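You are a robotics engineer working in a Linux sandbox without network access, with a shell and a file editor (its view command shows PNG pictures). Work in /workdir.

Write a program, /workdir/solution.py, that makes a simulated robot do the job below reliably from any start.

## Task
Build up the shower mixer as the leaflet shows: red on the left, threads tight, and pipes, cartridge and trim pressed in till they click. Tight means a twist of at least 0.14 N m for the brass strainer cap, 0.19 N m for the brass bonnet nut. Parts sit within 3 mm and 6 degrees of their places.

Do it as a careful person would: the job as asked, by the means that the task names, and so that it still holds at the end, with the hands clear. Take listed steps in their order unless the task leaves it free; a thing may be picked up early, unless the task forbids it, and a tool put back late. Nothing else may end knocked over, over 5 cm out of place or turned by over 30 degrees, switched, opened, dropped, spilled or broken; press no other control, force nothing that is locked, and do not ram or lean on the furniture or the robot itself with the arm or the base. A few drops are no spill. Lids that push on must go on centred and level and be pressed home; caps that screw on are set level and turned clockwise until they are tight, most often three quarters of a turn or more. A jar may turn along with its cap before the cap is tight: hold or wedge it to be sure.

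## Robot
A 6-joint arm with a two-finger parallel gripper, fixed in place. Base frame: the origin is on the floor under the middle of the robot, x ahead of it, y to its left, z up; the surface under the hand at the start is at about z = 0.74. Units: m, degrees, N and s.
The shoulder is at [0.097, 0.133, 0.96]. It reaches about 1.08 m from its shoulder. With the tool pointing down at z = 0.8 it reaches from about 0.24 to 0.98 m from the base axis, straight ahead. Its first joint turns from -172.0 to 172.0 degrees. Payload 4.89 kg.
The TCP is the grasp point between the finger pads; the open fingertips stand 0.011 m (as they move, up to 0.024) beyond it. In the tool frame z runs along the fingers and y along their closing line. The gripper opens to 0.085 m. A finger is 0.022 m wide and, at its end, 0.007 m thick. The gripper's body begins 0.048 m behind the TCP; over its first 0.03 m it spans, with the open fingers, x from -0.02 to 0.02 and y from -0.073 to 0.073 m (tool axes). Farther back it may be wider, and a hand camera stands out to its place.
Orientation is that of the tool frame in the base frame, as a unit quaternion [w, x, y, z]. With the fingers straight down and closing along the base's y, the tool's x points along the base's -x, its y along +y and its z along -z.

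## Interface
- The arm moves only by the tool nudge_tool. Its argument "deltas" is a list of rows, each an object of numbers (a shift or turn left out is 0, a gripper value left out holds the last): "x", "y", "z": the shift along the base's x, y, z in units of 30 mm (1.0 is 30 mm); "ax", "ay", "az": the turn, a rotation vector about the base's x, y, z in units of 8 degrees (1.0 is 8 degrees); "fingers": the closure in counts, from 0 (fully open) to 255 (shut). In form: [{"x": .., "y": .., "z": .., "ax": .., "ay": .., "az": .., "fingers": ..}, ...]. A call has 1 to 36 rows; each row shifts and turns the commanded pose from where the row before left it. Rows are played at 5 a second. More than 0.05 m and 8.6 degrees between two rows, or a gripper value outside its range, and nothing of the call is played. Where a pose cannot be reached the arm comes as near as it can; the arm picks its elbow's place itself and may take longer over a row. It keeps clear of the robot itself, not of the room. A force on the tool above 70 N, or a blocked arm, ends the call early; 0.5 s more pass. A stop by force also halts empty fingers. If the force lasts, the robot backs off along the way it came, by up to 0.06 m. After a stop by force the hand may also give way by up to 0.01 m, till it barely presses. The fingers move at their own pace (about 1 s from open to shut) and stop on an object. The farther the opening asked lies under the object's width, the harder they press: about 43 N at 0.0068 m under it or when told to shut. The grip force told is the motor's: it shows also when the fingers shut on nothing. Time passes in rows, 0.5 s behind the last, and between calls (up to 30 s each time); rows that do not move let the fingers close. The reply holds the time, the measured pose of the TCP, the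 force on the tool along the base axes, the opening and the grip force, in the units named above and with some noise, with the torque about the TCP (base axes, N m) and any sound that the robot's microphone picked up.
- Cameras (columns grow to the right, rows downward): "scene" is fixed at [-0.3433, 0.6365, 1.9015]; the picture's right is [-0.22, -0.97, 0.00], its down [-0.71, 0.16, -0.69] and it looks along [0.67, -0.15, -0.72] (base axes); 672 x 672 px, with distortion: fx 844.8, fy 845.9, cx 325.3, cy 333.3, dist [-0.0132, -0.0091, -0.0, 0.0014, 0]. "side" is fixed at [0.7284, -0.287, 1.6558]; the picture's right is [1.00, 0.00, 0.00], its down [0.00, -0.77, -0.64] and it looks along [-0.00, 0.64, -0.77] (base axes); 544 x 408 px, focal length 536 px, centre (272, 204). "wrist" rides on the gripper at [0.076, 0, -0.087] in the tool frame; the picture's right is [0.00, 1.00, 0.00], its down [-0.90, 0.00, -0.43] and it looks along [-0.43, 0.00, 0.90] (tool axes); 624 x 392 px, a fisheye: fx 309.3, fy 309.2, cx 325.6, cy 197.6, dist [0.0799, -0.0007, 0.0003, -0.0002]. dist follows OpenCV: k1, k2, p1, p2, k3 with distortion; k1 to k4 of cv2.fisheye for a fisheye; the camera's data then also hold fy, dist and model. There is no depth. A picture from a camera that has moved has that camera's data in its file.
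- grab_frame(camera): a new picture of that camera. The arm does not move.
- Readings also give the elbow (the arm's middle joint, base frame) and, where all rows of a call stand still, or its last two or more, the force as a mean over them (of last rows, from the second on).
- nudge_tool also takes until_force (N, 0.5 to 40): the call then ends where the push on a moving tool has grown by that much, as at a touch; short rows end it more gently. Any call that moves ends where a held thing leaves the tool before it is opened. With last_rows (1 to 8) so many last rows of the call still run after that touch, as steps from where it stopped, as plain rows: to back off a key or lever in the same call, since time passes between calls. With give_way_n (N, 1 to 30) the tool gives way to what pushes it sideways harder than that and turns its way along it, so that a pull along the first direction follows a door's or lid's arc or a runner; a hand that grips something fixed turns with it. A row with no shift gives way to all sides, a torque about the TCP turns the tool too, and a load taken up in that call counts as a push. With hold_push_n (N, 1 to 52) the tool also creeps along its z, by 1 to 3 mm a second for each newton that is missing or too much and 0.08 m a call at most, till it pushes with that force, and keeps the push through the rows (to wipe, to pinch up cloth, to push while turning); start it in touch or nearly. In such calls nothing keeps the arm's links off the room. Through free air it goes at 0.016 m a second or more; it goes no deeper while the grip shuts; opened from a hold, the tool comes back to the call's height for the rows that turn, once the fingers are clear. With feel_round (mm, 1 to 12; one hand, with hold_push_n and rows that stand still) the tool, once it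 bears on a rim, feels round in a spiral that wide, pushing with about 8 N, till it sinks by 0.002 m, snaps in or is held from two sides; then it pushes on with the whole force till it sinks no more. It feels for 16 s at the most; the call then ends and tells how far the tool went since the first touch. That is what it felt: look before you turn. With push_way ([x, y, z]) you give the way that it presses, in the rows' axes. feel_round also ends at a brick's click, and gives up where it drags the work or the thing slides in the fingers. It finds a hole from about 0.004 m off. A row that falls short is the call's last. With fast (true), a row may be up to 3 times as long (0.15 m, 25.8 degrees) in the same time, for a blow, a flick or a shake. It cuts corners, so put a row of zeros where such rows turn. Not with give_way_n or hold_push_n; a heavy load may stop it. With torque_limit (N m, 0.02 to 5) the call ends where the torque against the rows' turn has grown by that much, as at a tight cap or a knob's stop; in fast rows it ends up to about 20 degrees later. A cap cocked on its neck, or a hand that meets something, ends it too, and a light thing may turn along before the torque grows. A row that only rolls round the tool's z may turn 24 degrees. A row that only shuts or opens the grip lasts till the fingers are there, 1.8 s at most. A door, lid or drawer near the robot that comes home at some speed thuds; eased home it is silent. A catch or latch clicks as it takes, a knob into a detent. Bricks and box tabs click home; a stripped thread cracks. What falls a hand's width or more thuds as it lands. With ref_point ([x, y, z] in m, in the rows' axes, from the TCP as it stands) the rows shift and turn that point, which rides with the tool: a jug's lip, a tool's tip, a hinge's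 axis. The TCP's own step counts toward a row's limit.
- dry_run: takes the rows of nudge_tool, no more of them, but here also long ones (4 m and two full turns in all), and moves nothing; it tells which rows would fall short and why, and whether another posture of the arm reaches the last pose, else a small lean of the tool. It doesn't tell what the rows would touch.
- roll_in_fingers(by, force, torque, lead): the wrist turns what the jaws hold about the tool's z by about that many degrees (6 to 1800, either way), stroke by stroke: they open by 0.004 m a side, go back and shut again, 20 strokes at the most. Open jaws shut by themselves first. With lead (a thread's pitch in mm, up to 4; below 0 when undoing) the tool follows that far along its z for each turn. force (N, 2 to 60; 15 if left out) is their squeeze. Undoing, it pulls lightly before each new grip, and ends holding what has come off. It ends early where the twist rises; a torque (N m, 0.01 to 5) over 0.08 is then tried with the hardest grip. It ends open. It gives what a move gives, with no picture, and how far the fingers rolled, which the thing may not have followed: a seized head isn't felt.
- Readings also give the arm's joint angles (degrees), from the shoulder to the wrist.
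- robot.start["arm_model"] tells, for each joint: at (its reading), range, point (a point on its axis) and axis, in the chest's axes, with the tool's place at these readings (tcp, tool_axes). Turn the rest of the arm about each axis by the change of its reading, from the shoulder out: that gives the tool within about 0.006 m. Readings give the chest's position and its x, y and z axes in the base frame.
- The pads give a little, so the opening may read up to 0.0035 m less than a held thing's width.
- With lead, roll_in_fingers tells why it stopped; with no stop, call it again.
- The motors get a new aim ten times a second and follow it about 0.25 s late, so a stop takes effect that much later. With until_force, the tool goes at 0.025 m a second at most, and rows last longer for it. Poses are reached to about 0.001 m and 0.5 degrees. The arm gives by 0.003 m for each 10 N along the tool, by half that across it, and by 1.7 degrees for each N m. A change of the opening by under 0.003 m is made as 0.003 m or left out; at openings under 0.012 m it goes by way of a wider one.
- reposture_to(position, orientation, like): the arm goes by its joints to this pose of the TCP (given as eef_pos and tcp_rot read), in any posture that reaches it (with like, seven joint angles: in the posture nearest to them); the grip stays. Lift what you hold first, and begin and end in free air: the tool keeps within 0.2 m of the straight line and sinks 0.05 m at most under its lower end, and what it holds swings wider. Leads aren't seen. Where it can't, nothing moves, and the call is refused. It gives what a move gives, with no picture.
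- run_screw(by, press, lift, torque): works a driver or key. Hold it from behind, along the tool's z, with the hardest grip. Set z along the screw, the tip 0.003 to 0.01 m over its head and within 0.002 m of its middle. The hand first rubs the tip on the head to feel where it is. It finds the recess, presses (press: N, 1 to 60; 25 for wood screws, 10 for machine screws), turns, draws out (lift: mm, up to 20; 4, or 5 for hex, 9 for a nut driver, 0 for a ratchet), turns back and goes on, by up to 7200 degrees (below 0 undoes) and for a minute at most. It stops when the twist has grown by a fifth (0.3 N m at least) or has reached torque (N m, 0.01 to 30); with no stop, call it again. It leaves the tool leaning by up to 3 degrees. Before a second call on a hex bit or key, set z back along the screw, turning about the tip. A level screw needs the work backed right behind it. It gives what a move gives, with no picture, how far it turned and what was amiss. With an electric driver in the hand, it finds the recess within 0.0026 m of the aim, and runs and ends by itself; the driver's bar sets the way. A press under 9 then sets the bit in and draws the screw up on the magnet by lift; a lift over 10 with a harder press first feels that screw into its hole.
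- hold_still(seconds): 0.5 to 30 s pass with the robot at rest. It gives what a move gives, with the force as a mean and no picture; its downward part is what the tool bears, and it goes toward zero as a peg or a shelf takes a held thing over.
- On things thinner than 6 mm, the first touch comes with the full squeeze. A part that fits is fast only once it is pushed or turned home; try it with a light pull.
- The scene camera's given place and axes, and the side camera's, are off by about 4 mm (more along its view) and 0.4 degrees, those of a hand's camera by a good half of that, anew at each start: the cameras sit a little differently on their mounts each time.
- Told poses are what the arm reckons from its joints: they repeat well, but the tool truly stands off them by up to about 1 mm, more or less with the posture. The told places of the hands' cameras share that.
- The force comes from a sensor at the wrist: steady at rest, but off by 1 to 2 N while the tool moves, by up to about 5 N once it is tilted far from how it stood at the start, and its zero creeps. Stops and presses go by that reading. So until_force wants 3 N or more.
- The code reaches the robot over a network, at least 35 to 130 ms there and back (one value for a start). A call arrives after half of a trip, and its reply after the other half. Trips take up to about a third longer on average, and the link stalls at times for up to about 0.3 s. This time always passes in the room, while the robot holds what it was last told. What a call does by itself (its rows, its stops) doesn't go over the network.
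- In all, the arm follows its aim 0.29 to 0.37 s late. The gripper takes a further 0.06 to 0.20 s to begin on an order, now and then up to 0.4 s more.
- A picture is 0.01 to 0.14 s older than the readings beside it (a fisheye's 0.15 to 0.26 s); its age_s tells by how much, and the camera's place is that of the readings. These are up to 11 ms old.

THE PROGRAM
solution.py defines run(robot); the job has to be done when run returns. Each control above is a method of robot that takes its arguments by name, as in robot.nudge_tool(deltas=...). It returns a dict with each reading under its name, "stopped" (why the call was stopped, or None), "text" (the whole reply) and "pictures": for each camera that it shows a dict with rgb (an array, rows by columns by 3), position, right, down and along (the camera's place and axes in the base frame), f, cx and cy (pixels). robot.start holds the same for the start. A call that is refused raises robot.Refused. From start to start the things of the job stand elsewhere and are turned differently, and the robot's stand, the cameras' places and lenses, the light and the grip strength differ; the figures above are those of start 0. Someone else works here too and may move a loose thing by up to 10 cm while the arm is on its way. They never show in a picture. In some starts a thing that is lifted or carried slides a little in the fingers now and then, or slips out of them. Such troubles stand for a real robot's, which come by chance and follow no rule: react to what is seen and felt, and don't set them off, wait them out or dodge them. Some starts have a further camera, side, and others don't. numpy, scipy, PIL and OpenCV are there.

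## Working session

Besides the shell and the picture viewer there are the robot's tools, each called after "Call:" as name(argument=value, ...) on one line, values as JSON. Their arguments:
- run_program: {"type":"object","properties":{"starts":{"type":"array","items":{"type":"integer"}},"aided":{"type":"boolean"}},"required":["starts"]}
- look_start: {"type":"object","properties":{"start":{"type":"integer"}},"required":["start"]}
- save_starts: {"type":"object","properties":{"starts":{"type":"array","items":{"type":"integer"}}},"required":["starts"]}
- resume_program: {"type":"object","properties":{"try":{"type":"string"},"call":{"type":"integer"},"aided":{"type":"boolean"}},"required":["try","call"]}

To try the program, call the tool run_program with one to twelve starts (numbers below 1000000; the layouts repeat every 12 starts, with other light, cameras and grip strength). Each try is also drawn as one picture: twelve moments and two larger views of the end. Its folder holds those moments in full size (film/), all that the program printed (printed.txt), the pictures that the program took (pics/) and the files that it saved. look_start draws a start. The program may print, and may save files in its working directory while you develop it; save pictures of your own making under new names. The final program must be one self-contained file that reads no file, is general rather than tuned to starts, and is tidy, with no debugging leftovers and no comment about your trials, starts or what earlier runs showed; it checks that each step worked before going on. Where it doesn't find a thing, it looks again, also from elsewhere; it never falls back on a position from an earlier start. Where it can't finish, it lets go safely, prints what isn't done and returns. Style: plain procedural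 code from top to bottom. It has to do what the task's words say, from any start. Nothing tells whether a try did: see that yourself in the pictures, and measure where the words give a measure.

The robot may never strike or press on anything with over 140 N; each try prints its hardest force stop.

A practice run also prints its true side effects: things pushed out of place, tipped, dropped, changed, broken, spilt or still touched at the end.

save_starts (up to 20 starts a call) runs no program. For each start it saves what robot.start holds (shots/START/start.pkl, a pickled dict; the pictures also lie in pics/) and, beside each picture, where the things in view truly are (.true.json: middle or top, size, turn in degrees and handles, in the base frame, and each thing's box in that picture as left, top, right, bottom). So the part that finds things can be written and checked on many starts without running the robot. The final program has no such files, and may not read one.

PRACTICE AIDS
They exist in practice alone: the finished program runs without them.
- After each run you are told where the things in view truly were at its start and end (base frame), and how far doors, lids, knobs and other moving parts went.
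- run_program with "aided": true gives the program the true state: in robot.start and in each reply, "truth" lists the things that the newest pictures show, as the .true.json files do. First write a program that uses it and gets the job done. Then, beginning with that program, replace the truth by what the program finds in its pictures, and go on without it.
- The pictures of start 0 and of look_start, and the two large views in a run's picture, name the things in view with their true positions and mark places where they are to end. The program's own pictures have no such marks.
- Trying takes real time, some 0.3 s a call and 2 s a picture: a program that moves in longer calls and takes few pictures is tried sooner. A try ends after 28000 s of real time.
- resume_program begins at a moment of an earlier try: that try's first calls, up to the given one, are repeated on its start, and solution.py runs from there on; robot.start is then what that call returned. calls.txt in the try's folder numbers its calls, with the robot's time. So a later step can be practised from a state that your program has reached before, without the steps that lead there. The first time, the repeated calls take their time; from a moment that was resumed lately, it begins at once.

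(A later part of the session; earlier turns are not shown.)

```bash
cd /workdir; cat dev/g_fit.py; cat dev/devtail.py; cat dev/build.sh dev/lg.sh dev/lr.sh
```

```text
# The assembly, in the leaflet's order. Lengths in millimetres: x and z of the part's foot at its place; how far
# short of its place it is brought, and where it stops sliding freely; the opening and the height at which the
# fingertips feel it afterwards.

ORDER = [
    # name        x      z    yaw   start  free  opening  top   finish
    ("strainer",  -66,   52,  None,  40,    0,    0,      40,   "rest"),
    ("strainer",  66,    52,  None,  40,    0,    0,      40,   "rest"),
    ("cap",       -66,   72,  None,  30,    5,    0,      26,   "screw"),
    ("cap",       66,    72,  None,  30,    5,    0,      26,   "screw"),
    ("red pipe",  -194,  0,   0,     32,    1.5,  0,      0,    "click"),
    ("blue pipe", 194,   0,   180,   32,    1.5,  0,      0,    "click"),
    ("cartridge", 0,     52,  90,    62,    26,   0,      106,  "click"),
    ("nut",       0,     92,  None,  75,    6.5,  24,     18,   "screw"),
    ("ring",      0,     110, None,  57,    0,    21,     12,   "press"),
    ("sleeve",    0,     75,  None,  92,    0,    43,     60,   "press"),
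    ("plate",     0,     108, 0,     60,    1.5,  66,     7,    "click"),
    ("lever",     0,     138, -90,   30,    2,    19,     30,   "click"),
    ("button",    0,     162, None,  16,    1.5,  0,      16,   "click"),
]


def list_steps(body):
    steps = []
    for name, x, z, yaw, start, free, opening, top, finish in ORDER:
        if "pipe" in name:
            seat = body @ upright((x * MM, 0, INLET_HEIGHT), yaw) @ pose(axes=turn(ACROSS, 90))
            way = seat[:3, 2]
            touch = pose(seat[:3, 3] - 0.011 * way + 0.012 * UP, frame(way, -UP))
        else:
            seat, way = body @ upright((x * MM, 0, z * MM), yaw or 0), -UP
            touch = pose(seat[:3, 3] + (top * MM + tip(opening * MM)) * UP, frame(-body[:3, 1], -UP))
        steps.append({"name": name, "pose": seat, "way": way, "keyed": yaw is not None, "start": start * MM,
                      "free": free * MM, "touch": touch, "opening": opening * MM, "finish": finish,
                      "entered": False, "tight": False, "clicks before": 0})
    return steps


def seat_for(step, grip):
    """The tool's pose with the part at its place. A round part may be turned any way."""
    tool = step["pose"] @ np.linalg.inv(grip)
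    if step["keyed"]:
        return tool
    roll = -150 if step["finish"] == "screw" else np.clip(roll_of(ARM["aim"]), -90, 90)
    return step["pose"] @ upright((0, 0, 0), roll_of(tool) - roll) @ np.linalg.inv(grip)


def is_fast(step):
    """Whether the part has been turned tight, or has clicked since it was set on."""
    return step["tight"] or (step["finish"] == "click" and ARM["clicks"] > step["clicks before"])


def short_of(step, goal):
    return (goal[:3, 3] - ARM["tool"][:3, 3]) @ step["way"]


def make_room(step):
    """Moves a loose part that would be in the hand's way, or hard to get at once this step is done."""
    hand = np.vstack([apply(shifted(step["touch"], -back * step["way"]), hand_points(0.026))
                      for back in np.arange(-0.04 * ("pipe" in step["name"]), step["start"] + 0.02, 0.01)])
    for part in WORLD["loose"]:
        if part["name"] != step["name"] and np.linalg.norm((middle_of(part) - step["pose"][:3, 3])[:2]) < 0.2:
            now, then = (min([cost for cost, _, _ in open_holds(part, obstacles(part) + solids_of(more))] + [99])
                         for more in ([], [step]))
            if then > now + 3 or sunk(hand, relief(solids_of([part]), 0.006)) > 0:
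                put_aside(part)
                return True
    return False


def fetch(step):
    """Ends with the step's part in the hand, held so that it can be fitted."""
    for _ in range(8):
        if WORLD["in doubt"]:
            survey()
        if make_room(step):
            continue
        parts = [part for part in WORLD["loose"] if part["name"] == step["name"]]
        if not parts:
            WORLD["in doubt"] = True
            raise Setback(f"the {step['name']} is nowhere to be seen")
        parts.sort(key=lambda part: np.linalg.norm(middle_of(part) - step["pose"][:3, 3]))
        if step["name"] == "cartridge" and is_standing(parts[0]) and not parts[0].get("lug known"):
            find_lug(parts[0])
        for part in parts:
            for _, hold, ready in open_holds(part):
                if ready and (not step["keyed"] or abs(roll_of(step["pose"] @ hold)) < ROLL_LIMIT - 15):
                    return pick_up(part, hold)
        put_aside(parts[0])
    raise Setback(f"no good hold of the {step['name']} was found")


def check_grip():
    """Looks at the part in the fingers, and takes account of it where it has slid or turned."""
    part, pic = ARM["held"], take_picture()
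    name, expected = part["name"], pic["tool"] @ part["grip"]
    keyed = name in ("cartridge", "plate", "lever")
    seen, quality, _ = fit_outline([pic], looks_of(part), expected, (3, 3, 3, 4, 4, 6 * keyed), (10, 6, 4, 3, 2, 1.5))
    lead, yaw = (0, 0, 0.09 * ("pipe" in name)), bearing((np.linalg.inv(expected) @ seen)[:3, 0])
    if quality > 0.4 and np.linalg.norm(apply(seen, lead) - apply(expected, lead)) > 0.005:
        expected = seen
    elif quality > 0.3 and keyed and abs(yaw) > (1 if name == "plate" else 3):
        expected = expected @ upright((0, 0, 0), yaw)
    part["grip"] = np.linalg.inv(pic["tool"]) @ expected


def bring(step):
    """Carries the part to just short of its place. Tells the tool's pose with the part in its place."""
    back = -step["way"] * step["start"]
    travel(shifted(seat_for(step, ARM["held"]["grip"]), back))
    check_grip()
    goal = seat_for(step, ARM["held"]["grip"])
    settle(shifted(goal, back), way=step["way"])
    step.update({"entered": True, "tight": False, "clicks before": ARM["clicks"]})
    WORLD["in doubt"] = False
    return goal


def slide_in(step, goal, tare):
    """Moves the part in as far as it goes freely, and feels for the hole where it lands on a rim."""
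    way = step["way"]
    for _ in range(4):
        advance(way * max(short_of(step, goal) - step["free"] + 0.001, 0), 0.002, until_force=7)
        if short_of(step, goal) < step["free"] + 0.0025:
            return
        ease(way, tare)
        follow([ARM["aim"]] * 3, hold_push_n=10, feel_round=4, push_way=way.tolist())
        ease(way, tare)
    raise Setback(f"the {step['name']} does not go in")


def press(step, goal, tare, limit):
    """Pushes in small steps till it clicks. A level push bends the wrist, which each step makes up for."""
    way = step["way"]
    stride = np.r_[0.0018 * way - 0.00012 * (1 + way[2]) * UP, 0.17 * np.cross(-UP, way)]
    for _ in range(45):
        if is_fast(step) or (tare - ARM["reply"]["ft_force"]) @ way > limit or short_of(step, goal) < -0.003:
            break
        if not follow([changed(ARM["aim"], stride)]):
            break


def find_notch(step, goal):
    """Where the cartridge's lug stands on the rim, twists it a little either way until it drops into the notch."""
    short, angle = short_of(step, goal), 0
    if is_fast(step) or not 0.003 < short < 0.009:
        return
    for target in (2, 4, 6, -2, -4, -6, -8, -10, -12, 8, 10, 12, 14, 0):
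        spin(target - angle, 2, torque_limit=0.6)
        angle = target
        if short_of(step, goal) < short - 0.0012:
            return


def take_hold(step, short, roll):
    """Takes a part that is already on the mixer, this far short of its place. Tells the tool's pose at that place."""
    name, back = step["name"], -step["way"] * short
    part = {"name": name, "pose": shifted(step["pose"], back)}
    ready = [hold for _, hold, ready in holds(part) if ready]
    tool = min((part["pose"] @ hold for hold in ready), key=lambda m: abs(roll_of(m) - roll))
    travel(tool @ STAND_OFF, WIDTHS[name] * MM + PLAY)
    if not move(tool, 0.005, until_force=7):
        raise Setback(f"the fingers met something beside the {name}")
    settle(tool, 0.0006, 3)
    close_on(part)
    return shifted(tool, -back)


def screw(step, rest):
    """Turns the part clockwise, stroke by stroke, until it is tight."""
    name = step["name"]
    place = (step["pose"] @ hand_over(name, FINGERTIPS[name] + 3, 0))[:3, 3]
    for _ in range(9):
        if not spin(min(120 - roll_of(ARM["aim"]), 284), 8, hold_push_n=5, torque_limit=0.12):
            while ARM["reply"]["moment"][2] - rest < TORQUES[name] and roll_of(ARM["aim"]) < ROLL_LIMIT:
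                spin(3)
            step["tight"] = ARM["reply"]["moment"][2] - rest >= TORQUES[name]
        release()
        if step["tight"]:
            return
        spin(-ROLL_LIMIT - roll_of(ARM["aim"]))
        settle(rolled(place, -UP, -ROLL_LIMIT), 0.0007, 2)
        close_on(step)
    release()


def insert(step, goal):
    tare, rest = force(), ARM["reply"]["moment"][2]
    slide_in(step, goal, tare)
    if step["finish"] == "screw":
        screw(step, rest)
    else:
        if step["finish"] == "click":
            press(step, goal, tare, 44 if "pipe" in step["name"] else 24)
        if step["name"] == "cartridge":
            find_notch(step, goal)
            press(step, goal, tare, 28)
        ease(step["way"], tare)
        release()
    step["clear by"] = 0.012
    draw_back(0.07 if step["name"] in ("cartridge", "nut") else 0.05)


def feel_for(step):
    """Touches the part with the fingertips and presses it home. Tells how far it is short of its place, if it is there."""
    way, touch, start = step["way"], step["touch"], step.pop("clear by", step["start"] + 0.01)
    travel(shifted(touch, -way * start), step["opening"])
    settle(shifted(touch, -way * start), 0.0007, 3, way)
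    tare = force()
    if advance(way * (start + 0.005), 0.002, until_force=5):
        short = None
    else:
        if step["finish"] in ("click", "press") and not is_fast(step) and short_of(step, touch) < step["free"] + 0.003:
            press(step, touch, tare, 56 if step["finish"] == "click" else 40)
            ease(way, tare)
        short = short_of(step, touch)
    move(shifted(touch, -way * (start + 0.01)), 0.01)
    return short


def free_hand(step):
    """Backs out of wherever a setback has left the hand, and puts down what it still holds."""
    ARM["aim"], part = ARM["tool"], ARM["held"]
    if not part:
        set_fingers(min(ARM["reply"]["opening"] + 0.006, FULL_OPEN))
        return draw_back(0.07)
    if step["entered"]:
        advance(-step["way"] * (step["start"] - short_of(step, step["pose"] @ np.linalg.inv(part["grip"]))), 0.004)
        step["entered"] = False
    part["pose"] = ARM["tool"] @ part["grip"]
    put_down(plan_landing(part, [np.linalg.inv(part["grip"])])[1])


def fit(step):
    """Does one step of the leaflet. Tells whether the part is at its place and fast."""
    upset = False
    for _ in range(10):
        try:
            if upset:
                free_hand(step)
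            upset = False
            short = feel_for(step) if step["entered"] else None
            if short is None:
                WORLD["in doubt"] |= step["entered"]
                step["entered"] = False
                fetch(step)
                insert(step, bring(step))
            elif short < 0.0025 and (is_fast(step) or step["finish"] in ("rest", "press")):
                return True
            else:
                insert(step, take_hold(step, short, -150 if step["finish"] == "screw" else 0))
        except Setback as setback:
            print(f"Fitting the {step['name']}: {setback}.")
            upset = True
    return False


def run(robot):
    connect(robot)
    find_body()
    WORLD["steps"] = list_steps(WORLD["body"])
    WORLD["pipe axes"] = {step["name"]: step["way"] for step in WORLD["steps"] if "pipe" in step["name"]}
    for step in WORLD["steps"]:
        if not fit(step):
            print("Not done:", ", ".join(left["name"] for left in WORLD["steps"][len(WORLD["fitted"]):]))
            break
        WORLD["fitted"].append(step)
    advance(0.08 * UP)


# ---------------------------------------------------------------- development only
import pickle as _pk, time as _tm, traceback as _tb, base64 as _b64
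np.set_printoptions(precision=4, suppress=True, linewidth=220)
DEV = dict(n=0, truth=None, pics=0, t0=_tm.time())
_print = print
_logf = open("log.txt", "w")
_STD = ("time", "eef_pos", "tcp_rot", "ft_force", "moment", "opening", "grasp_force", "joint angles", "elbow", "chest position", "chest axes", "joints allow a turn about the tool's z of", "mean force")
def log(*a):
    _print(f"[{DEV['n']}]", *a, file=_logf, flush=True)
def mm(v): return np.round(1000 * np.asarray(v, float), 1).tolist()
class _Proxy:
    def __init__(self, robot):
        self._r = robot; self.start = robot.start; DEV["truth"] = robot.start.get("truth")
    def __getattr__(self, name):
        f = getattr(self._r, name)
        def call(**kw):
            r = f(**kw); DEV["n"] += 1
            if r.get("truth"): DEV["truth"] = r["truth"]
            if "eef_pos" in r:
                o = {k: (len(v) if k == "deltas" else v) for k, v in kw.items()}
                ex = [l for l in r["text"].split("\n") if l.split(":")[0] not in _STD + ("stops so far",)]
                p = np.array(r["eef_pos"]); B = DEV.get("body")
                if B is not None: p = apply(np.linalg.inv(B), p)
                F = np.array(r.get("mean force", r["ft_force"]))
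                if B is not None: F = B[:3, :3].T @ F
                DEV["peak"] = max(DEV.get("peak", 0), round(float(np.linalg.norm(F)))); DEV["twist"] = max(DEV.get("twist", 0), r["moment"][2])
                log("   .", name[:6], " ".join(f"{k}={v}" for k, v in o.items()).replace("deltas=", "n"), "t", r["time"], mm(p), "F", F.round(1).tolist(), "Mz", r["moment"][2], "op", mm(r["opening"]), r["grasp_force"], "q7", r["joint angles"][6], *ex)
            return r
        return call
_take_picture = take_picture
def take_picture():
    pic = _take_picture()
    keep = {k: v for k, v in pic.items() if k not in ("tints", "smooth", "clear", "rgb")}
    keep.update(truth=DEV["truth"], mount=ARM["mount"], opening=ARM["reply"]["opening"], held=ARM["held"], body=WORLD["body"], png=cv2.imencode(".png", pic["rgb"])[1].tobytes())
    _pk.dump(keep, open(f"w{DEV['n']:04d}.pkl", "wb")); log("   pic", DEV["n"])
    return pic
_H = {"strainer": 40, "cap": 26, "nut": 18, "ring": 12, "sleeve": 60, "plate": 20, "lever": 30, "button": 16, "red pipe": 90, "blue pipe": 90, "cartridge": 106}
def _mid(name, T): return apply(T, np.array([{"lever": 32, "cartridge": 2 * (T[2, 2] > .9)}.get(name, 0), 0, _H[name] / 2]) * MM)
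def _true(name, T):
    c = _mid(name, T)
    os_ = [o for o in DEV["truth"] or [] if o["name"].endswith(name.split()[-1]) and (" " not in name or o["name"].startswith(name.split()[0]))]
    if not os_: return "-"
    o = min(os_, key=lambda o: np.linalg.norm(o["centre"] - c))
    yaw = f" dyaw {wrap(o['yaw'] + {'lever': -90, 'cartridge': 90}.get(name, 0) - bearing(T[:3, 0])):.1f}" if name in ("lever", "cartridge", "plate") and T[2, 2] > .9 else ""
    return f"true-own {mm((o['centre'] - c) @ ARM['tool'][:3, :3])} tilt {o['tilt']}{yaw}"
def _b(p): return np.round(mm(apply(np.linalg.inv(WORLD["body"]), p))).astype(int).tolist()
def _wrap(fname, before=None, after=None):
    f = globals()[fname]
    def g(*a, **k):
        pre = before(*a, **k) if before else None
        r = f(*a, **k)
        if after: after(pre, r, *a, **k)
        return r
    globals()[fname] = g
_fo = fit_outline
def fit_outline(*a, **k):
    r = _fo(*a, **k); DEV["fit"] = r; return r
def _tilt(m): return round(math.degrees(math.acos(min(1, abs(m[2, 2])))))
def _measured(pre, r, guess):
    DEV["body"] = WORLD["body"]; log("body", WORLD["body"][:3, 3], bearing(WORLD["body"][:3, 0]), round(DEV["fit"][1], 2), mm((ARM["mount"] - NOMINAL_MOUNT)[:3, 3]))
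_wrap("measure_body", None, _measured)
_wrap("identify", None, lambda pre, r, *a: log("SURVEY missing", r, "found", [(p["name"], _b(middle_of(p)), _tilt(p["pose"])) for p in WORLD["loose"]] if DEV.setdefault("surveys", []).append(1) or len(DEV["surveys"]) > 1 else ""))
_wrap("refine", lambda part, *a: part["pose"], lambda pre, q, part, pics, *a: (len(pics) == 1 or part.get('lug known')) and log("refine", part["name"], f"q {q:.2f} moved {apart(pre, part['pose'])[0] * 1000:.1f}mm {apart(pre, part['pose'])[1]:.1f}deg", _true(part["name"], part["pose"])))
_wrap("pick_up", lambda part, hold: log("PICK", part["name"], _b(middle_of(part)), "tilt", _tilt(part["pose"] @ hold), "roll", round(roll_of(part["pose"] @ hold))))
_wrap("put_down", lambda where: log("PUT", _b(where[:3, 3])))
def _checked(pre, r):
    p = ARM["held"]; seen = np.linalg.inv(ARM["tool"]) @ DEV["fit"][0]
    log("grip", p["name"], f"q {DEV['fit'][1]:.2f} seen", mm((seen - pre)[:3, 3]), rotvec(seen[:3, :3] @ pre[:3, :3].T).round(1).tolist(), "taken", mm((p["grip"] - pre)[:3, 3]), _true(p["name"], ARM["tool"] @ p["grip"]))
_wrap("check_grip", lambda: ARM["held"]["grip"], _checked)
_wrap("slide_in", None, lambda pre, r, step, goal, tare: log("slid", mm(short_of(step, goal))))
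_wrap("press", lambda *a: DEV["n"], lambda pre, r, step, goal, tare, limit: log("pressed", step["name"], "fast", is_fast(step), "short", mm(short_of(step, goal)), "peak", DEV.pop("peak", 0)))
_wrap("find_notch", lambda *a: (DEV["n"], roll_of(ARM["tool"])), lambda pre, r, step, goal: DEV["n"] > pre[0] and log("notch", DEV["n"] - pre[0], round(roll_of(ARM["tool"]) - pre[1], 1), mm(short_of(step, goal))))
_wrap("screw", None, lambda pre, r, step, rest: log("screwed", is_fast(step), "peak", DEV.pop("twist", 0)))
_wrap("feel_for", None, lambda pre, r, step: log("FELT", step["name"], r if r is None else mm(r), "fast", is_fast(step), "t", round(ARM["reply"]["time"])))
def print(*a): log("PRINT", *a)
_run = run
def run(robot):
    try: _run(_Proxy(robot))
    except Exception as e: log(_tb.format_exc()); _print("DEV CRASH", repr(e)[:150])
    log("done, real s", round(_tm.time() - DEV["t0"]), "sim", ARM["reply"]["time"])
#!/bin/bash
cd /workdir/dev
cat a_geo.py b_parts.py c_vis.py d_arm.py e_world.py f_handle.py g_fit.py "$@" > ../solution.py
python -c "import sys; sys.path.insert(0,'/workdir'); import solution" && wc -l ../solution.py; rm -f log.txt
#!/bin/bash
# lg.sh RUN_START [width] : summary lines only
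grep -v -E "^\[[0-9]+\]    " /workdir/runs/$1/log.txt | cut -c1-${2:-200}
#!/bin/bash
# lr.sh RUN_START from to [width]: all lines of a range of calls
awk -v a=$2 -v b=$3 '{n=substr($1,2)+0} n>=a && n<=b' /workdir/runs/$1/log.txt | sed -e 's/: the force on the tool changed by as much as was asked//; s/; the commanded pose now lies on the row.s line, as far along as the tool got//; s/   \. nudge_//; s/, /,/g' | cut -c1-${4:-260}
```

```bash
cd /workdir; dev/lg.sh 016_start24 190
```

```text
[8] body [0.6072 0.4671 0.74  ] -44.65882713251205 0.78 [2.9, 0.3, -4.6]
[32] SURVEY missing [] found 
[32] PICK strainer [-118, 147, 20] tilt 0 roll -5
[34] refine strainer q 0.97 moved 0.7mm 0.0deg true-own [-0.2, -0.8, 0.0] tilt 0
[43] grip strainer q 0.37 seen [-0.1, 0.1, 0.1] [0.1, -0.1, -0.1] taken [0.0, 0.0, 0.0] true-own [-1.1, -0.1, 0.0] tilt 0
[46] slid 0.2
[55] FELT strainer -1.5 fast False t 118
[55] PICK strainer [192, 179, 20] tilt 14 roll -25
[57] refine strainer q 0.60 moved 0.9mm 0.0deg true-own [-1.0, -1.0, 0.2] tilt 0
[63] PUT [240, -100, 0]
[69] PICK strainer [240, -100, 20] tilt 0 roll -7
[71] refine strainer q 0.93 moved 0.7mm 0.0deg true-own [-0.9, -0.2, -0.0] tilt 0
[79] grip strainer q 0.37 seen [-0.3, -0.0, -0.0] [-0.0, 0.0, -0.1] taken [-0.0, -0.0, 0.0] true-own [-0.5, -0.9, -0.1] tilt 0
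[85] slid -0.2
[92] FELT strainer -1.4 fast False t 189
[92] PICK cap [-138, -54, 13] tilt 0 roll 59
[94] refine cap q 0.83 moved 0.7mm 1.6deg true-own [-1.6, 0.3, -0.0] tilt 0
[104] grip cap q 0.33 seen [-0.3, -0.0, -0.4] [-0.4, -0.6, -0.1] taken [0.0, 0.0, 0.0] true-own [0.4, 0.7, 0.3] tilt 0
[106] slid 4.8
[131] screwed True peak 0.65
[138] FELT cap -1.2 fast True t 301
[138] PICK cap [304, -45, 13] tilt 0 roll 0
[140] refine cap q 0.77 moved 1.2mm 1.8deg true-own [0.2, -0.8, -0.0] tilt 0
[148] grip cap q 0.23 seen [3.6, -0.7, -5.6] [-2.5, 1.3, -0.1] taken [-0.0, 0.0, 0.0] true-own [1.2, 0.2, -0.6] tilt 0
[156] slid 4.3
[181] screwed True peak 0.26
[186] FELT cap -1.1 fast True t 419
[186] PICK red pipe [-174, 28, 7] tilt 0 roll 97
[188] refine red pipe q 0.58 moved 1.7mm 1.1deg true-own [-0.1, 1.4, -0.9] tilt 90
[196] grip red pipe q 0.63 seen [0.7, -0.1, -4.7] [4.2, 4.2, -0.0] taken [0.0, 0.0, 0.0] true-own [-0.4, 0.1, -0.3] tilt 90
[200] slid 0.9
[210] pressed red pipe fast True short -0.4 peak 46
[222] FELT red pipe 0.2 fast True t 477
[222] PICK blue pipe [158, -67, 8] tilt 0 roll 21
[224] refine blue pipe q 0.80 moved 0.8mm 0.3deg true-own [-0.8, -0.6, -0.6] tilt 90
[231] grip blue pipe q 0.82 seen [0.6, 0.1, 0.5] [-2.0, 4.2, -0.1] taken [0.6, 0.0, 0.5] true-own [-0.7, 0.5, 3.0] tilt 90
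[241] slid 0.7
[251] pressed blue pipe fast True short -1.3 peak 46
[261] FELT blue pipe -0.1 fast True t 544
[261] PICK cartridge [-288, -119, 14] tilt 40 roll -7
[263] refine cartridge q 0.63 moved 1.7mm 0.4deg true-own [0.0, -2.9, 0.6] tilt 90
[269] PUT [-280, -160, 0]
[270] PRINT Fitting the cartridge: the cartridge slipped out of the fingers.
[296] SURVEY missing [] found [('lever', [435, 146, 15], 0), ('cartridge', [-290, -101, 13], 90), ('button', [440, -5, 8], 0), ('ring', [331, 143, 6], 0), ('nut', [205, 116, 9], 0), ('plate'
[296] PICK cartridge [-290, -101, 13] tilt 40 roll -6
[298] refine cartridge q 0.55 moved 1.5mm 0.3deg true-own [0.2, -2.0, 0.6] tilt 90
[305] PUT [-280, -160, 0]
[320] refine cartridge q 0.40 moved 0.0mm 1.6deg true-own [0.9, -0.3, -0.0] tilt 0 dyaw -0.6
[320] PICK cartridge [-280, -159, 53] tilt 0 roll -140
[322] refine cartridge q 0.37 moved 0.4mm 1.0deg true-own [0.5, -0.1, -0.0] tilt 0 dyaw -1.6
[333] grip cartridge q 0.54 seen [-0.0, -0.2, -1.5] [0.1, -1.0, -1.9] taken [0.0, 0.0, 0.0] true-own [-0.3, 0.7, -0.2] tilt 0 dyaw -1.4
[336] slid 27.6
[356] pressed cartridge fast False short 6.1 peak 44
[357] notch 1 1.9 4.5
[359] pressed cartridge fast True short -0.2 peak 21
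[370] FELT cartridge -1.4 fast True t 747
[370] PICK nut [205, 116, 9] tilt 0 roll 3
[372] refine nut q 0.84 moved 0.8mm 0.0deg true-own [-0.6, -0.8, -0.0] tilt 0
[379] grip nut q 0.38 seen [-1.2, 0.1, 2.0] [-1.0, -0.3, -0.2] taken [0.0, 0.0, 0.0] true-own [0.6, 0.8, -0.2] tilt 0
[384] slid 6.5
[420] screwed True peak 0.28
[425] FELT nut -0.8 fast True t 897
[425] PICK ring [331, 143, 6] tilt 14 roll -3
[427] refine ring q 0.79 moved 0.3mm 0.0deg true-own [-0.7, -1.2, 0.2] tilt 0
[435] PUT [280, 20, 0]
[441] PICK ring [280, 20, 6] tilt 0 roll 6
[443] refine ring q 0.85 moved 0.5mm 0.0deg true-own [-0.8, -0.1, 0.0] tilt 0
[451] grip ring q 0.98 seen [-0.8, 0.1, 0.8] [-0.3, -0.7, -0.2] taken [-0.0, -0.0, 0.0] true-own [-0.9, -0.8, -0.5] tilt 0
[454] slid 0.1
[472] pressed ring fast False short -1.1 peak 43
[478] FELT ring -0.7 fast False t 982
[478] PICK sleeve [502, 68, 30] tilt 27 roll 1
[480] refine sleeve q 0.89 moved 1.0mm 0.0deg true-own [-1.7, -1.2, 0.8] tilt 0
[488] PUT [340, -20, 0]
[494] PICK sleeve [340, -20, 30] tilt 0 roll 1
[496] refine sleeve q 0.56 moved 0.6mm 0.0deg true-own [-0.0, -0.7, 0.0] tilt 0
[503] grip sleeve q 0.36 seen [0.0, 0.5, -0.0] [-0.3, 0.1, -0.2] taken [0.0, 0.0, -0.0] true-own [0.2, -0.7, 0.3] tilt 0
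[508] slid 0.3
[529] pressed sleeve fast False short -1.3 peak 45
[535] FELT sleeve -0.8 fast False t 1074
[535] PICK plate [-380, 196, 18] tilt 30 roll 23
[537] refine plate q 0.85 moved 1.7mm 0.2deg true-own [-1.5, -0.5, 0.2] tilt 5 dyaw 0.1
[543] PUT [-380, -60, 0]
[549] PICK plate [-380, -60, 10] tilt 0 roll 21
[551] refine plate q 0.87 moved 0.6mm 0.4deg true-own [-0.8, -0.2, 0.6] tilt 0 dyaw -0.1
[560] grip plate q 0.81 seen [-0.2, 0.1, 0.5] [0.1, 0.3, -0.1] taken [0.0, 0.0, 0.0] true-own [-0.2, 0.2, 0.9] tilt 0 dyaw -0.5
[563] slid 1.9
[569] pressed plate fast False short 1.7 peak 45
[589] pressed plate fast True short -3.8 peak 29
[593] FELT plate -2.8 fast True t 1167
[593] PICK lever [435, 146, 15] tilt 40 roll -150
[595] refine lever q 0.56 moved 0.6mm 0.3deg true-own [0.7, 0.1, 0.6] tilt 0 dyaw 0.3
[602] PUT [320, -120, 0]
[608] PICK lever [320, -120, 15] tilt 0 roll -138
[610] refine lever q 0.20 moved 0.0mm 0.0deg true-own [3.6, 3.3, 0.0] tilt 0 dyaw -7.0
[610] PRINT Fitting the lever: the lever is no longer where it was.
[636] SURVEY missing [] found [('lever', [324, -119, 15], 0), ('button', [440, -5, 8], 0)]
[636] PICK lever [324, -119, 15] tilt 0 roll -132
[638] refine lever q 0.38 moved 1.2mm 1.4deg true-own [1.4, -0.2, -0.0] tilt 0 dyaw 0.8
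[647] grip lever q 0.43 seen [-1.4, 0.6, -0.8] [-2.8, -4.1, -1.3] taken [-0.0, -0.0, -0.0] true-own [0.5, -0.7, 0.2] tilt 0 dyaw 0.5
[651] slid 1.7
[659] pressed lever fast True short 0.1 peak 25
[671] FELT lever -1.0 fast True t 1302
[671] PICK button [440, -5, 8] tilt 0 roll 1
[673] refine button q 0.89 moved 0.5mm 0.0deg true-own [-0.9, -0.7, 0.0] tilt 0
[680] PRINT Fitting the button: the button slipped out of the fingers.
[706] SURVEY missing [] found [('button', [258, -23, 8], 0)]
[706] PICK button [258, -23, 8] tilt 0 roll -5
[708] refine button q 1.00 moved 1.4mm 0.0deg true-own [-108.0, -148.2, -8.0] tilt 0
[714] PRINT Fitting the button: the fingers did not get hold of the button.
[740] SURVEY missing [] found [('button', [260, -23, 8], 0)]
[740] PICK button [260, -23, 8] tilt 0 roll 25
[742] refine button q 1.00 moved 2.4mm 0.0deg true-own [-3.1, -0.6, -0.0] tilt 180
[747] PRINT Fitting the button: the fingers did not get hold of the button.
[773] SURVEY missing [] found [('button', [259, -23, 8], 0)]
[773] PICK button [259, -23, 8] tilt 0 roll -35
[775] refine button q 0.98 moved 1.2mm 0.0deg true-own [-2.4, -0.7, -0.0] tilt 180
[779] PRINT Fitting the button: the fingers did not get hold of the button.
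[805] SURVEY missing [] found [('button', [262, -23, 8], 0)]
[805] PICK button [262, -23, 8] tilt 0 roll 55
[807] refine button q 0.85 moved 3.0mm 0.0deg true-own [-3.9, 0.2, -2.0] tilt 171
[815] grip button q 0.35 seen [0.9, 0.6, -4.1] [0.1, -3.9, -0.1] taken [0.0, 0.0, 0.0] true-own [-2.9, 2.1, -0.4] tilt 172
[847] PRINT Fitting the button: the button does not go in.
[848] PUT [0, -160, 0]
[855] PICK button [0, -160, 8] tilt 0 roll -15
[857] refine button q 0.91 moved 0.4mm 0.0deg true-own [-3.0, -0.5, 0.0] tilt 180
[860] PRINT Fitting the button: the fingers did not get hold of the button.
[886] SURVEY missing [] found [('button', [0, -157, 8], 0)]
[886] PICK button [0, -157, 8] tilt 0 roll 25
[888] refine button q 0.89 moved 2.0mm 0.0deg true-own [-2.7, -0.6, -0.0] tilt 180
[894] PRINT Fitting the button: the fingers did not get hold of the button.
[920] SURVEY missing [] found [('button', [0, -157, 8], 0)]
[920] PICK button [0, -157, 8] tilt 0 roll 55
[922] refine button q 0.91 moved 1.1mm 0.0deg true-own [-2.6, 0.1, -0.0] tilt 180
[926] PRINT Fitting the button: the fingers did not get hold of the button.
[952] SURVEY missing [] found [('button', [0, -157, 8], 0)]
[952] PICK button [0, -157, 8] tilt 0 roll -65
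[954] refine button q 0.98 moved 2.5mm 0.0deg true-own [-1.4, -0.3, -0.0] tilt 180
[958] PRINT Fitting the button: the fingers did not get hold of the button.
[984] SURVEY missing [] found [('button', [1, -157, 8], 0)]
[984] PICK button [1, -157, 8] tilt 0 roll 85
[986] refine button q 0.74 moved 1.6mm 0.0deg true-own [-2.7, 0.2, -0.0] tilt 180
[990] PRINT Fitting the button: the fingers did not get hold of the button.
[990] PRINT Not done: button
[991] done, real s 1782 sim 1916.6
```

```bash
cd /workdir; dev/lg.sh 016_start25 190
```

```text
[8] body [0.5374 0.4672 0.74  ] -45.00567522972295 0.79 [-1.5, -0.7, -0.6]
[32] SURVEY missing [] found 
[32] PICK strainer [-119, 81, 20] tilt 0 roll -47
[34] refine strainer q 0.97 moved 0.3mm 0.0deg true-own [-0.0, -0.7, 0.0] tilt 0
[41] PRINT Fitting the strainer: the strainer slipped out of the fingers.
[67] SURVEY missing [] found [('lever', [316, 199, 15], 0), ('cap', [35, 103, 13], 0), ('cap', [-91, -98, 13], 0), ('strainer', [20, -108, 20], 0), ('cartridge', [-278, -42, 13], 90), ('slee
[67] PICK strainer [20, -108, 20] tilt 0 roll -17
[69] refine strainer q 0.97 moved 0.5mm 0.0deg true-own [-0.1, -0.5, -0.0] tilt 0
[78] grip strainer q 0.30 seen [-0.0, 0.0, 0.0] [0.1, -0.0, 0.0] taken [0.0, -0.0, 0.0] true-own [-0.0, -0.1, 0.3] tilt 0
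[80] slid -0.0
[89] FELT strainer -0.5 fast False t 192
[89] PICK strainer [61, 242, 20] tilt 14 roll -13
[91] refine strainer q 0.17 moved 0.0mm 0.0deg true-own [153.8, 207.3, -26.8] tilt 90
[91] PRINT Fitting the strainer: the strainer is no longer where it was.
[117] SURVEY missing [] found [('lever', [316, 199, 15], 0), ('cap', [36, 103, 13], 0), ('cap', [-91, -98, 13], 0), ('cartridge', [-278, -42, 14], 90), ('sleeve', [414, -4, 30], 0), ('blue p
[117] PICK strainer [62, 240, 20] tilt 0 roll 2
[119] refine strainer q 0.20 moved 0.0mm 0.0deg true-own [203.4, 160.1, 12.5] tilt 90
[119] PRINT Fitting the strainer: the strainer is no longer where it was.
[145] SURVEY missing [] found [('lever', [316, 199, 15], 0), ('cap', [35, 102, 13], 0), ('cap', [-91, -98, 13], 0), ('cartridge', [-278, -42, 14], 90), ('blue pipe', [264, 99, 8], 90), ('but
[145] PICK strainer [62, 240, 20] tilt 0 roll 2
[147] refine strainer q 0.13 moved 0.0mm 0.0deg true-own [201.8, 162.2, 11.8] tilt 90
[147] PRINT Fitting the strainer: the strainer is no longer where it was.
[173] SURVEY missing [] found [('lever', [316, 198, 15], 0), ('cap', [36, 103, 13], 0), ('cap', [-91, -98, 13], 0), ('sleeve', [414, -4, 30], 0), ('cartridge', [-278, -42, 13], 90), ('button
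[173] PICK strainer [62, 240, 20] tilt 0 roll 2
[175] refine strainer q 0.20 moved 0.0mm 0.0deg true-own [202.1, 161.9, 11.1] tilt 90
[175] PRINT Fitting the strainer: the strainer is no longer where it was.
[201] SURVEY missing [] found [('lever', [316, 199, 15], 0), ('cap', [-91, -98, 13], 0), ('cap', [36, 103, 13], 0), ('cartridge', [-278, -42, 14], 90), ('button', [90, 115, 8], 0), ('blue pi
[201] PICK strainer [62, 240, 20] tilt 0 roll 2
[203] refine strainer q 0.23 moved 0.0mm 0.0deg true-own [202.4, 161.4, 12.4] tilt 90
[203] PRINT Fitting the strainer: the strainer is no longer where it was.
[229] SURVEY missing [] found [('lever', [316, 199, 15], 0), ('cap', [-91, -98, 13], 0), ('cap', [36, 103, 13], 0), ('sleeve', [414, -4, 30], 0), ('cartridge', [-278, -42, 14], 90), ('blue p
[229] PICK strainer [62, 240, 20] tilt 0 roll 2
[231] refine strainer q 0.20 moved 0.0mm 0.0deg true-own [202.1, 161.8, 11.8] tilt 90
[231] PRINT Fitting the strainer: the strainer is no longer where it was.
[257] SURVEY missing [] found [('lever', [316, 199, 15], 0), ('cap', [-91, -98, 13], 0), ('cap', [36, 103, 13], 0), ('cartridge', [-278, -42, 14], 90), ('button', [90, 115, 8], 0), ('blue pi
[257] PICK strainer [62, 240, 20] tilt 0 roll 2
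[259] refine strainer q 0.17 moved 0.0mm 0.0deg true-own [201.8, 162.2, 10.8] tilt 90
[259] PRINT Fitting the strainer: the strainer is no longer where it was.
[285] SURVEY missing [] found [('lever', [316, 199, 15], 0), ('cap', [36, 103, 13], 0), ('cap', [-91, -98, 13], 0), ('cartridge', [-278, -42, 14], 90), ('blue pipe', [264, 99, 7], 90), ('but
[285] PICK strainer [62, 240, 20] tilt 0 roll 2
[287] refine strainer q 0.17 moved 0.0mm 0.0deg true-own [203.4, 160.1, 11.9] tilt 90
[287] PRINT Fitting the strainer: the strainer is no longer where it was.
[313] SURVEY missing [] found [('lever', [316, 199, 15], 0), ('cap', [36, 103, 13], 0), ('cap', [-91, -98, 13], 0), ('sleeve', [414, -4, 30], 0), ('cartridge', [-278, -42, 14], 90), ('button
[313] PICK strainer [62, 240, 20] tilt 0 roll 2
[315] refine strainer q 0.20 moved 0.0mm 0.0deg true-own [201.7, 162.2, 12.3] tilt 90
[315] PRINT Fitting the strainer: the strainer is no longer where it was.
[341] SURVEY missing [] found [('lever', [316, 198, 15], 0), ('cap', [36, 103, 13], 0), ('cap', [-90, -98, 13], 0), ('sleeve', [413, -4, 30], 0), ('cartridge', [-278, -42, 13], 90), ('blue p
[341] PICK strainer [62, 240, 20] tilt 0 roll 2
[343] refine strainer q 0.20 moved 0.0mm 0.0deg true-own [202.1, 161.8, 12.0] tilt 90
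[343] PRINT Fitting the strainer: the strainer is no longer where it was.
[343] PRINT Not done: strainer, cap, cap, red pipe, blue pipe, cartridge, nut, ring, sleeve, plate, lever, button
[344] done, real s 757 sim 786.1
```

```bash
cd /workdir; dev/lr.sh 016_start24 263 272 330; echo; dev/lr.sh 016_start24 673 683 330; echo; dev/lr.sh 016_start25 34 44 330; cat runs/016_start24/printed.txt | head -30; ls runs/016_start24 | head -30
```

```text
[263]    pic 263
[263] refine cartridge q 0.63 moved 1.7mm 0.4deg true-own [0.0,-2.9,0.6] tilt 90
[264]  n2 t 550.4 [-312.3,-55.7,73.5] F [1.0,-0.6,1.0] Mz -0.11 op 28.1 0.0 q7 -6.9
[265]  n13 until_force=7 t 553.7 [-299.4,-91.0,28.1] F [0.3,0.1,0.8] Mz -0.06 op 28.1 0.1 q7 -7.2
[266]  n3 t 555.0 [-298.6,-91.4,27.8] F [0.6,-0.0,0.9] Mz -0.08 op 28.1 0.1 q7 -7.3
[267]  n2 t 556.8 [-298.6,-91.4,27.8] F [0.5,0.1,1.0] Mz -0.08 op 16.5 65.6 q7 -7.3
[268]  n4 t 558.3 [-298.7,-91.7,35.8] F [0.6,-0.1,-0.5] Mz -0.1 op 16.5 65.5 q7 -7.3
[269]  n2 until_force=12 t 559.5 [-298.7,-91.7,35.7] F [0.5,-0.1,-0.3] Mz -0.09 op 16.5 65.6 q7 -7.3
[269] PUT [-280,-160,0]
[270]  n20 t 562.3 [-285.6,-137.6,103.2] F [-0.3,0.9,-0.4] Mz -0.02 op 0.0 53.4 q7 -6.6 stopped in row 11: the held thing left the tool; the commanded pose is now the measured one
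[270] PRINT Fitting the cartridge: the cartridge slipped out of the fingers.
[271]  n2 t 563.6 [-285.6,-137.4,103.2] F [-0.1,1.0,-0.1] Mz 0.0 op 5.9 0.1 q7 -6.5
[272]  n6 t 565.6 [-285.2,-151.9,171.1] F [0.1,0.4,-0.2] Mz -0.01 op 5.9 0.0 q7 -6.3

[673]    pic 673
[673] refine button q 0.89 moved 0.5mm 0.0deg true-own [-0.9,-0.7,0.0] tilt 0
[674]  n2 t 1307.9 [439.7,-4.5,92.8] F [0.3,1.3,0.2] Mz -0.02 op 37.3 0.1 q7 1.0
[675]  n3 t 1309.2 [439.2,-5.5,91.6] F [-0.2,1.1,0.3] Mz -0.03 op 37.3 0.1 q7 0.9
[676]  n13 until_force=7 t 1312.5 [439.0,-5.0,31.7] F [-0.1,0.8,0.4] Mz -0.01 op 37.3 0.0 q7 1.0
[677]  n2 t 1314.3 [439.0,-5.0,31.7] F [-0.0,0.9,0.5] Mz -0.02 op 25.7 65.9 q7 1.0
[678]  n4 t 1315.8 [439.1,-5.1,39.7] F [-0.2,1.1,-0.8] Mz -0.03 op 25.7 65.9 q7 1.0
[679]  n2 until_force=12 t 1317.0 [439.0,-5.1,39.7] F [-0.1,1.0,-0.6] Mz -0.02 op 25.7 65.9 q7 1.0
[680]  n18 t 1319.7 [167.2,-2.4,168.8] F [0.4,1.4,0.0] Mz -0.02 op 0.0 49.2 q7 1.2 heard: thud stopped in row 10: the held thing left the tool; the commanded pose is now the measured one
[680] PRINT Fitting the button: the button slipped out of the fingers.
[681]  n2 t 1321.0 [167.2,-2.4,168.9] F [0.4,1.1,-0.2] Mz -0.02 op 5.9 0.0 q7 1.1
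[682]  n6 t 1323.0 [167.6,-2.4,238.8] F [0.1,1.3,-0.5] Mz -0.03 op 5.9 0.0 q7 1.1
[683]  n22 t 1328.2 [-411.7,-238.1,292.3] F [-0.2,1.0,0.0] Mz -0.02 op 84.8 0.1 q7 -0.2

[34]    pic 34
[34] refine strainer q 0.97 moved 0.3mm 0.0deg true-own [-0.0,-0.7,0.0] tilt 0
[35]  n2 t 82.4 [-120.1,80.5,116.9] F [0.1,0.4,0.6] Mz 0.01 op 26.2 0.2 q7 -46.7
[36]  n3 t 83.7 [-118.0,80.4,115.1] F [-0.0,0.4,0.2] Mz 0.01 op 26.2 0.0 q7 -46.9
[37]  n13 until_force=7 t 87.0 [-118.4,80.5,55.1] F [-0.0,0.4,0.1] Mz 0.0 op 26.2 0.1 q7 -46.9
[38]  n2 t 88.8 [-118.4,80.5,55.1] F [0.0,0.1,0.3] Mz 0.0 op 14.8 66.3 q7 -46.9
[39]  n4 t 90.3 [-118.2,80.4,62.9] F [-0.5,0.2,-0.3] Mz -0.01 op 14.8 65.9 q7 -46.9
[40]  n2 until_force=12 t 91.4 [-118.3,80.3,62.8] F [-0.3,0.3,-0.2] Mz 0.0 op 14.8 65.7 q7 -46.9
[41]  n9 t 93.0 [-86.8,32.5,161.9] F [-0.3,0.4,0.4] Mz 0.0 op 0.0 53.6 q7 -46.6 stopped in row 5: the held thing left the tool; the commanded pose is now the measured one
[41] PRINT Fitting the strainer: the strainer slipped out of the fingers.
[42]  n2 t 94.3 [-86.6,32.4,162.0] F [-0.4,0.6,0.2] Mz 0.0 op 6.1 0.1 q7 -46.6
[43]  n6 t 96.3 [-86.9,31.9,231.7] F [0.4,0.1,-0.2] Mz -0.01 op 6.1 0.0 q7 -46.6
[44]  n17 t 100.4 [-409.6,-237.6,292.8] F [-0.1,0.4,0.0] Mz 0.01 op 85.1 0.1 q7 0.0
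calls.txt
film
film.png
log.txt
pics
printed.txt
solution.py
w0002.pkl
w0004.pkl
w0006.pkl
w0008.pkl
w0010.pkl
w0012.pkl
w0014.pkl
w0016.pkl
w0018.pkl
w0020.pkl
w0022.pkl
w0024.pkl
w0026.pkl
w0028.pkl
w0030.pkl
w0032.pkl
w0034.pkl
w0043.pkl
w0057.pkl
w0071.pkl
w0079.pkl
w0094.pkl
w0104.pkl
```

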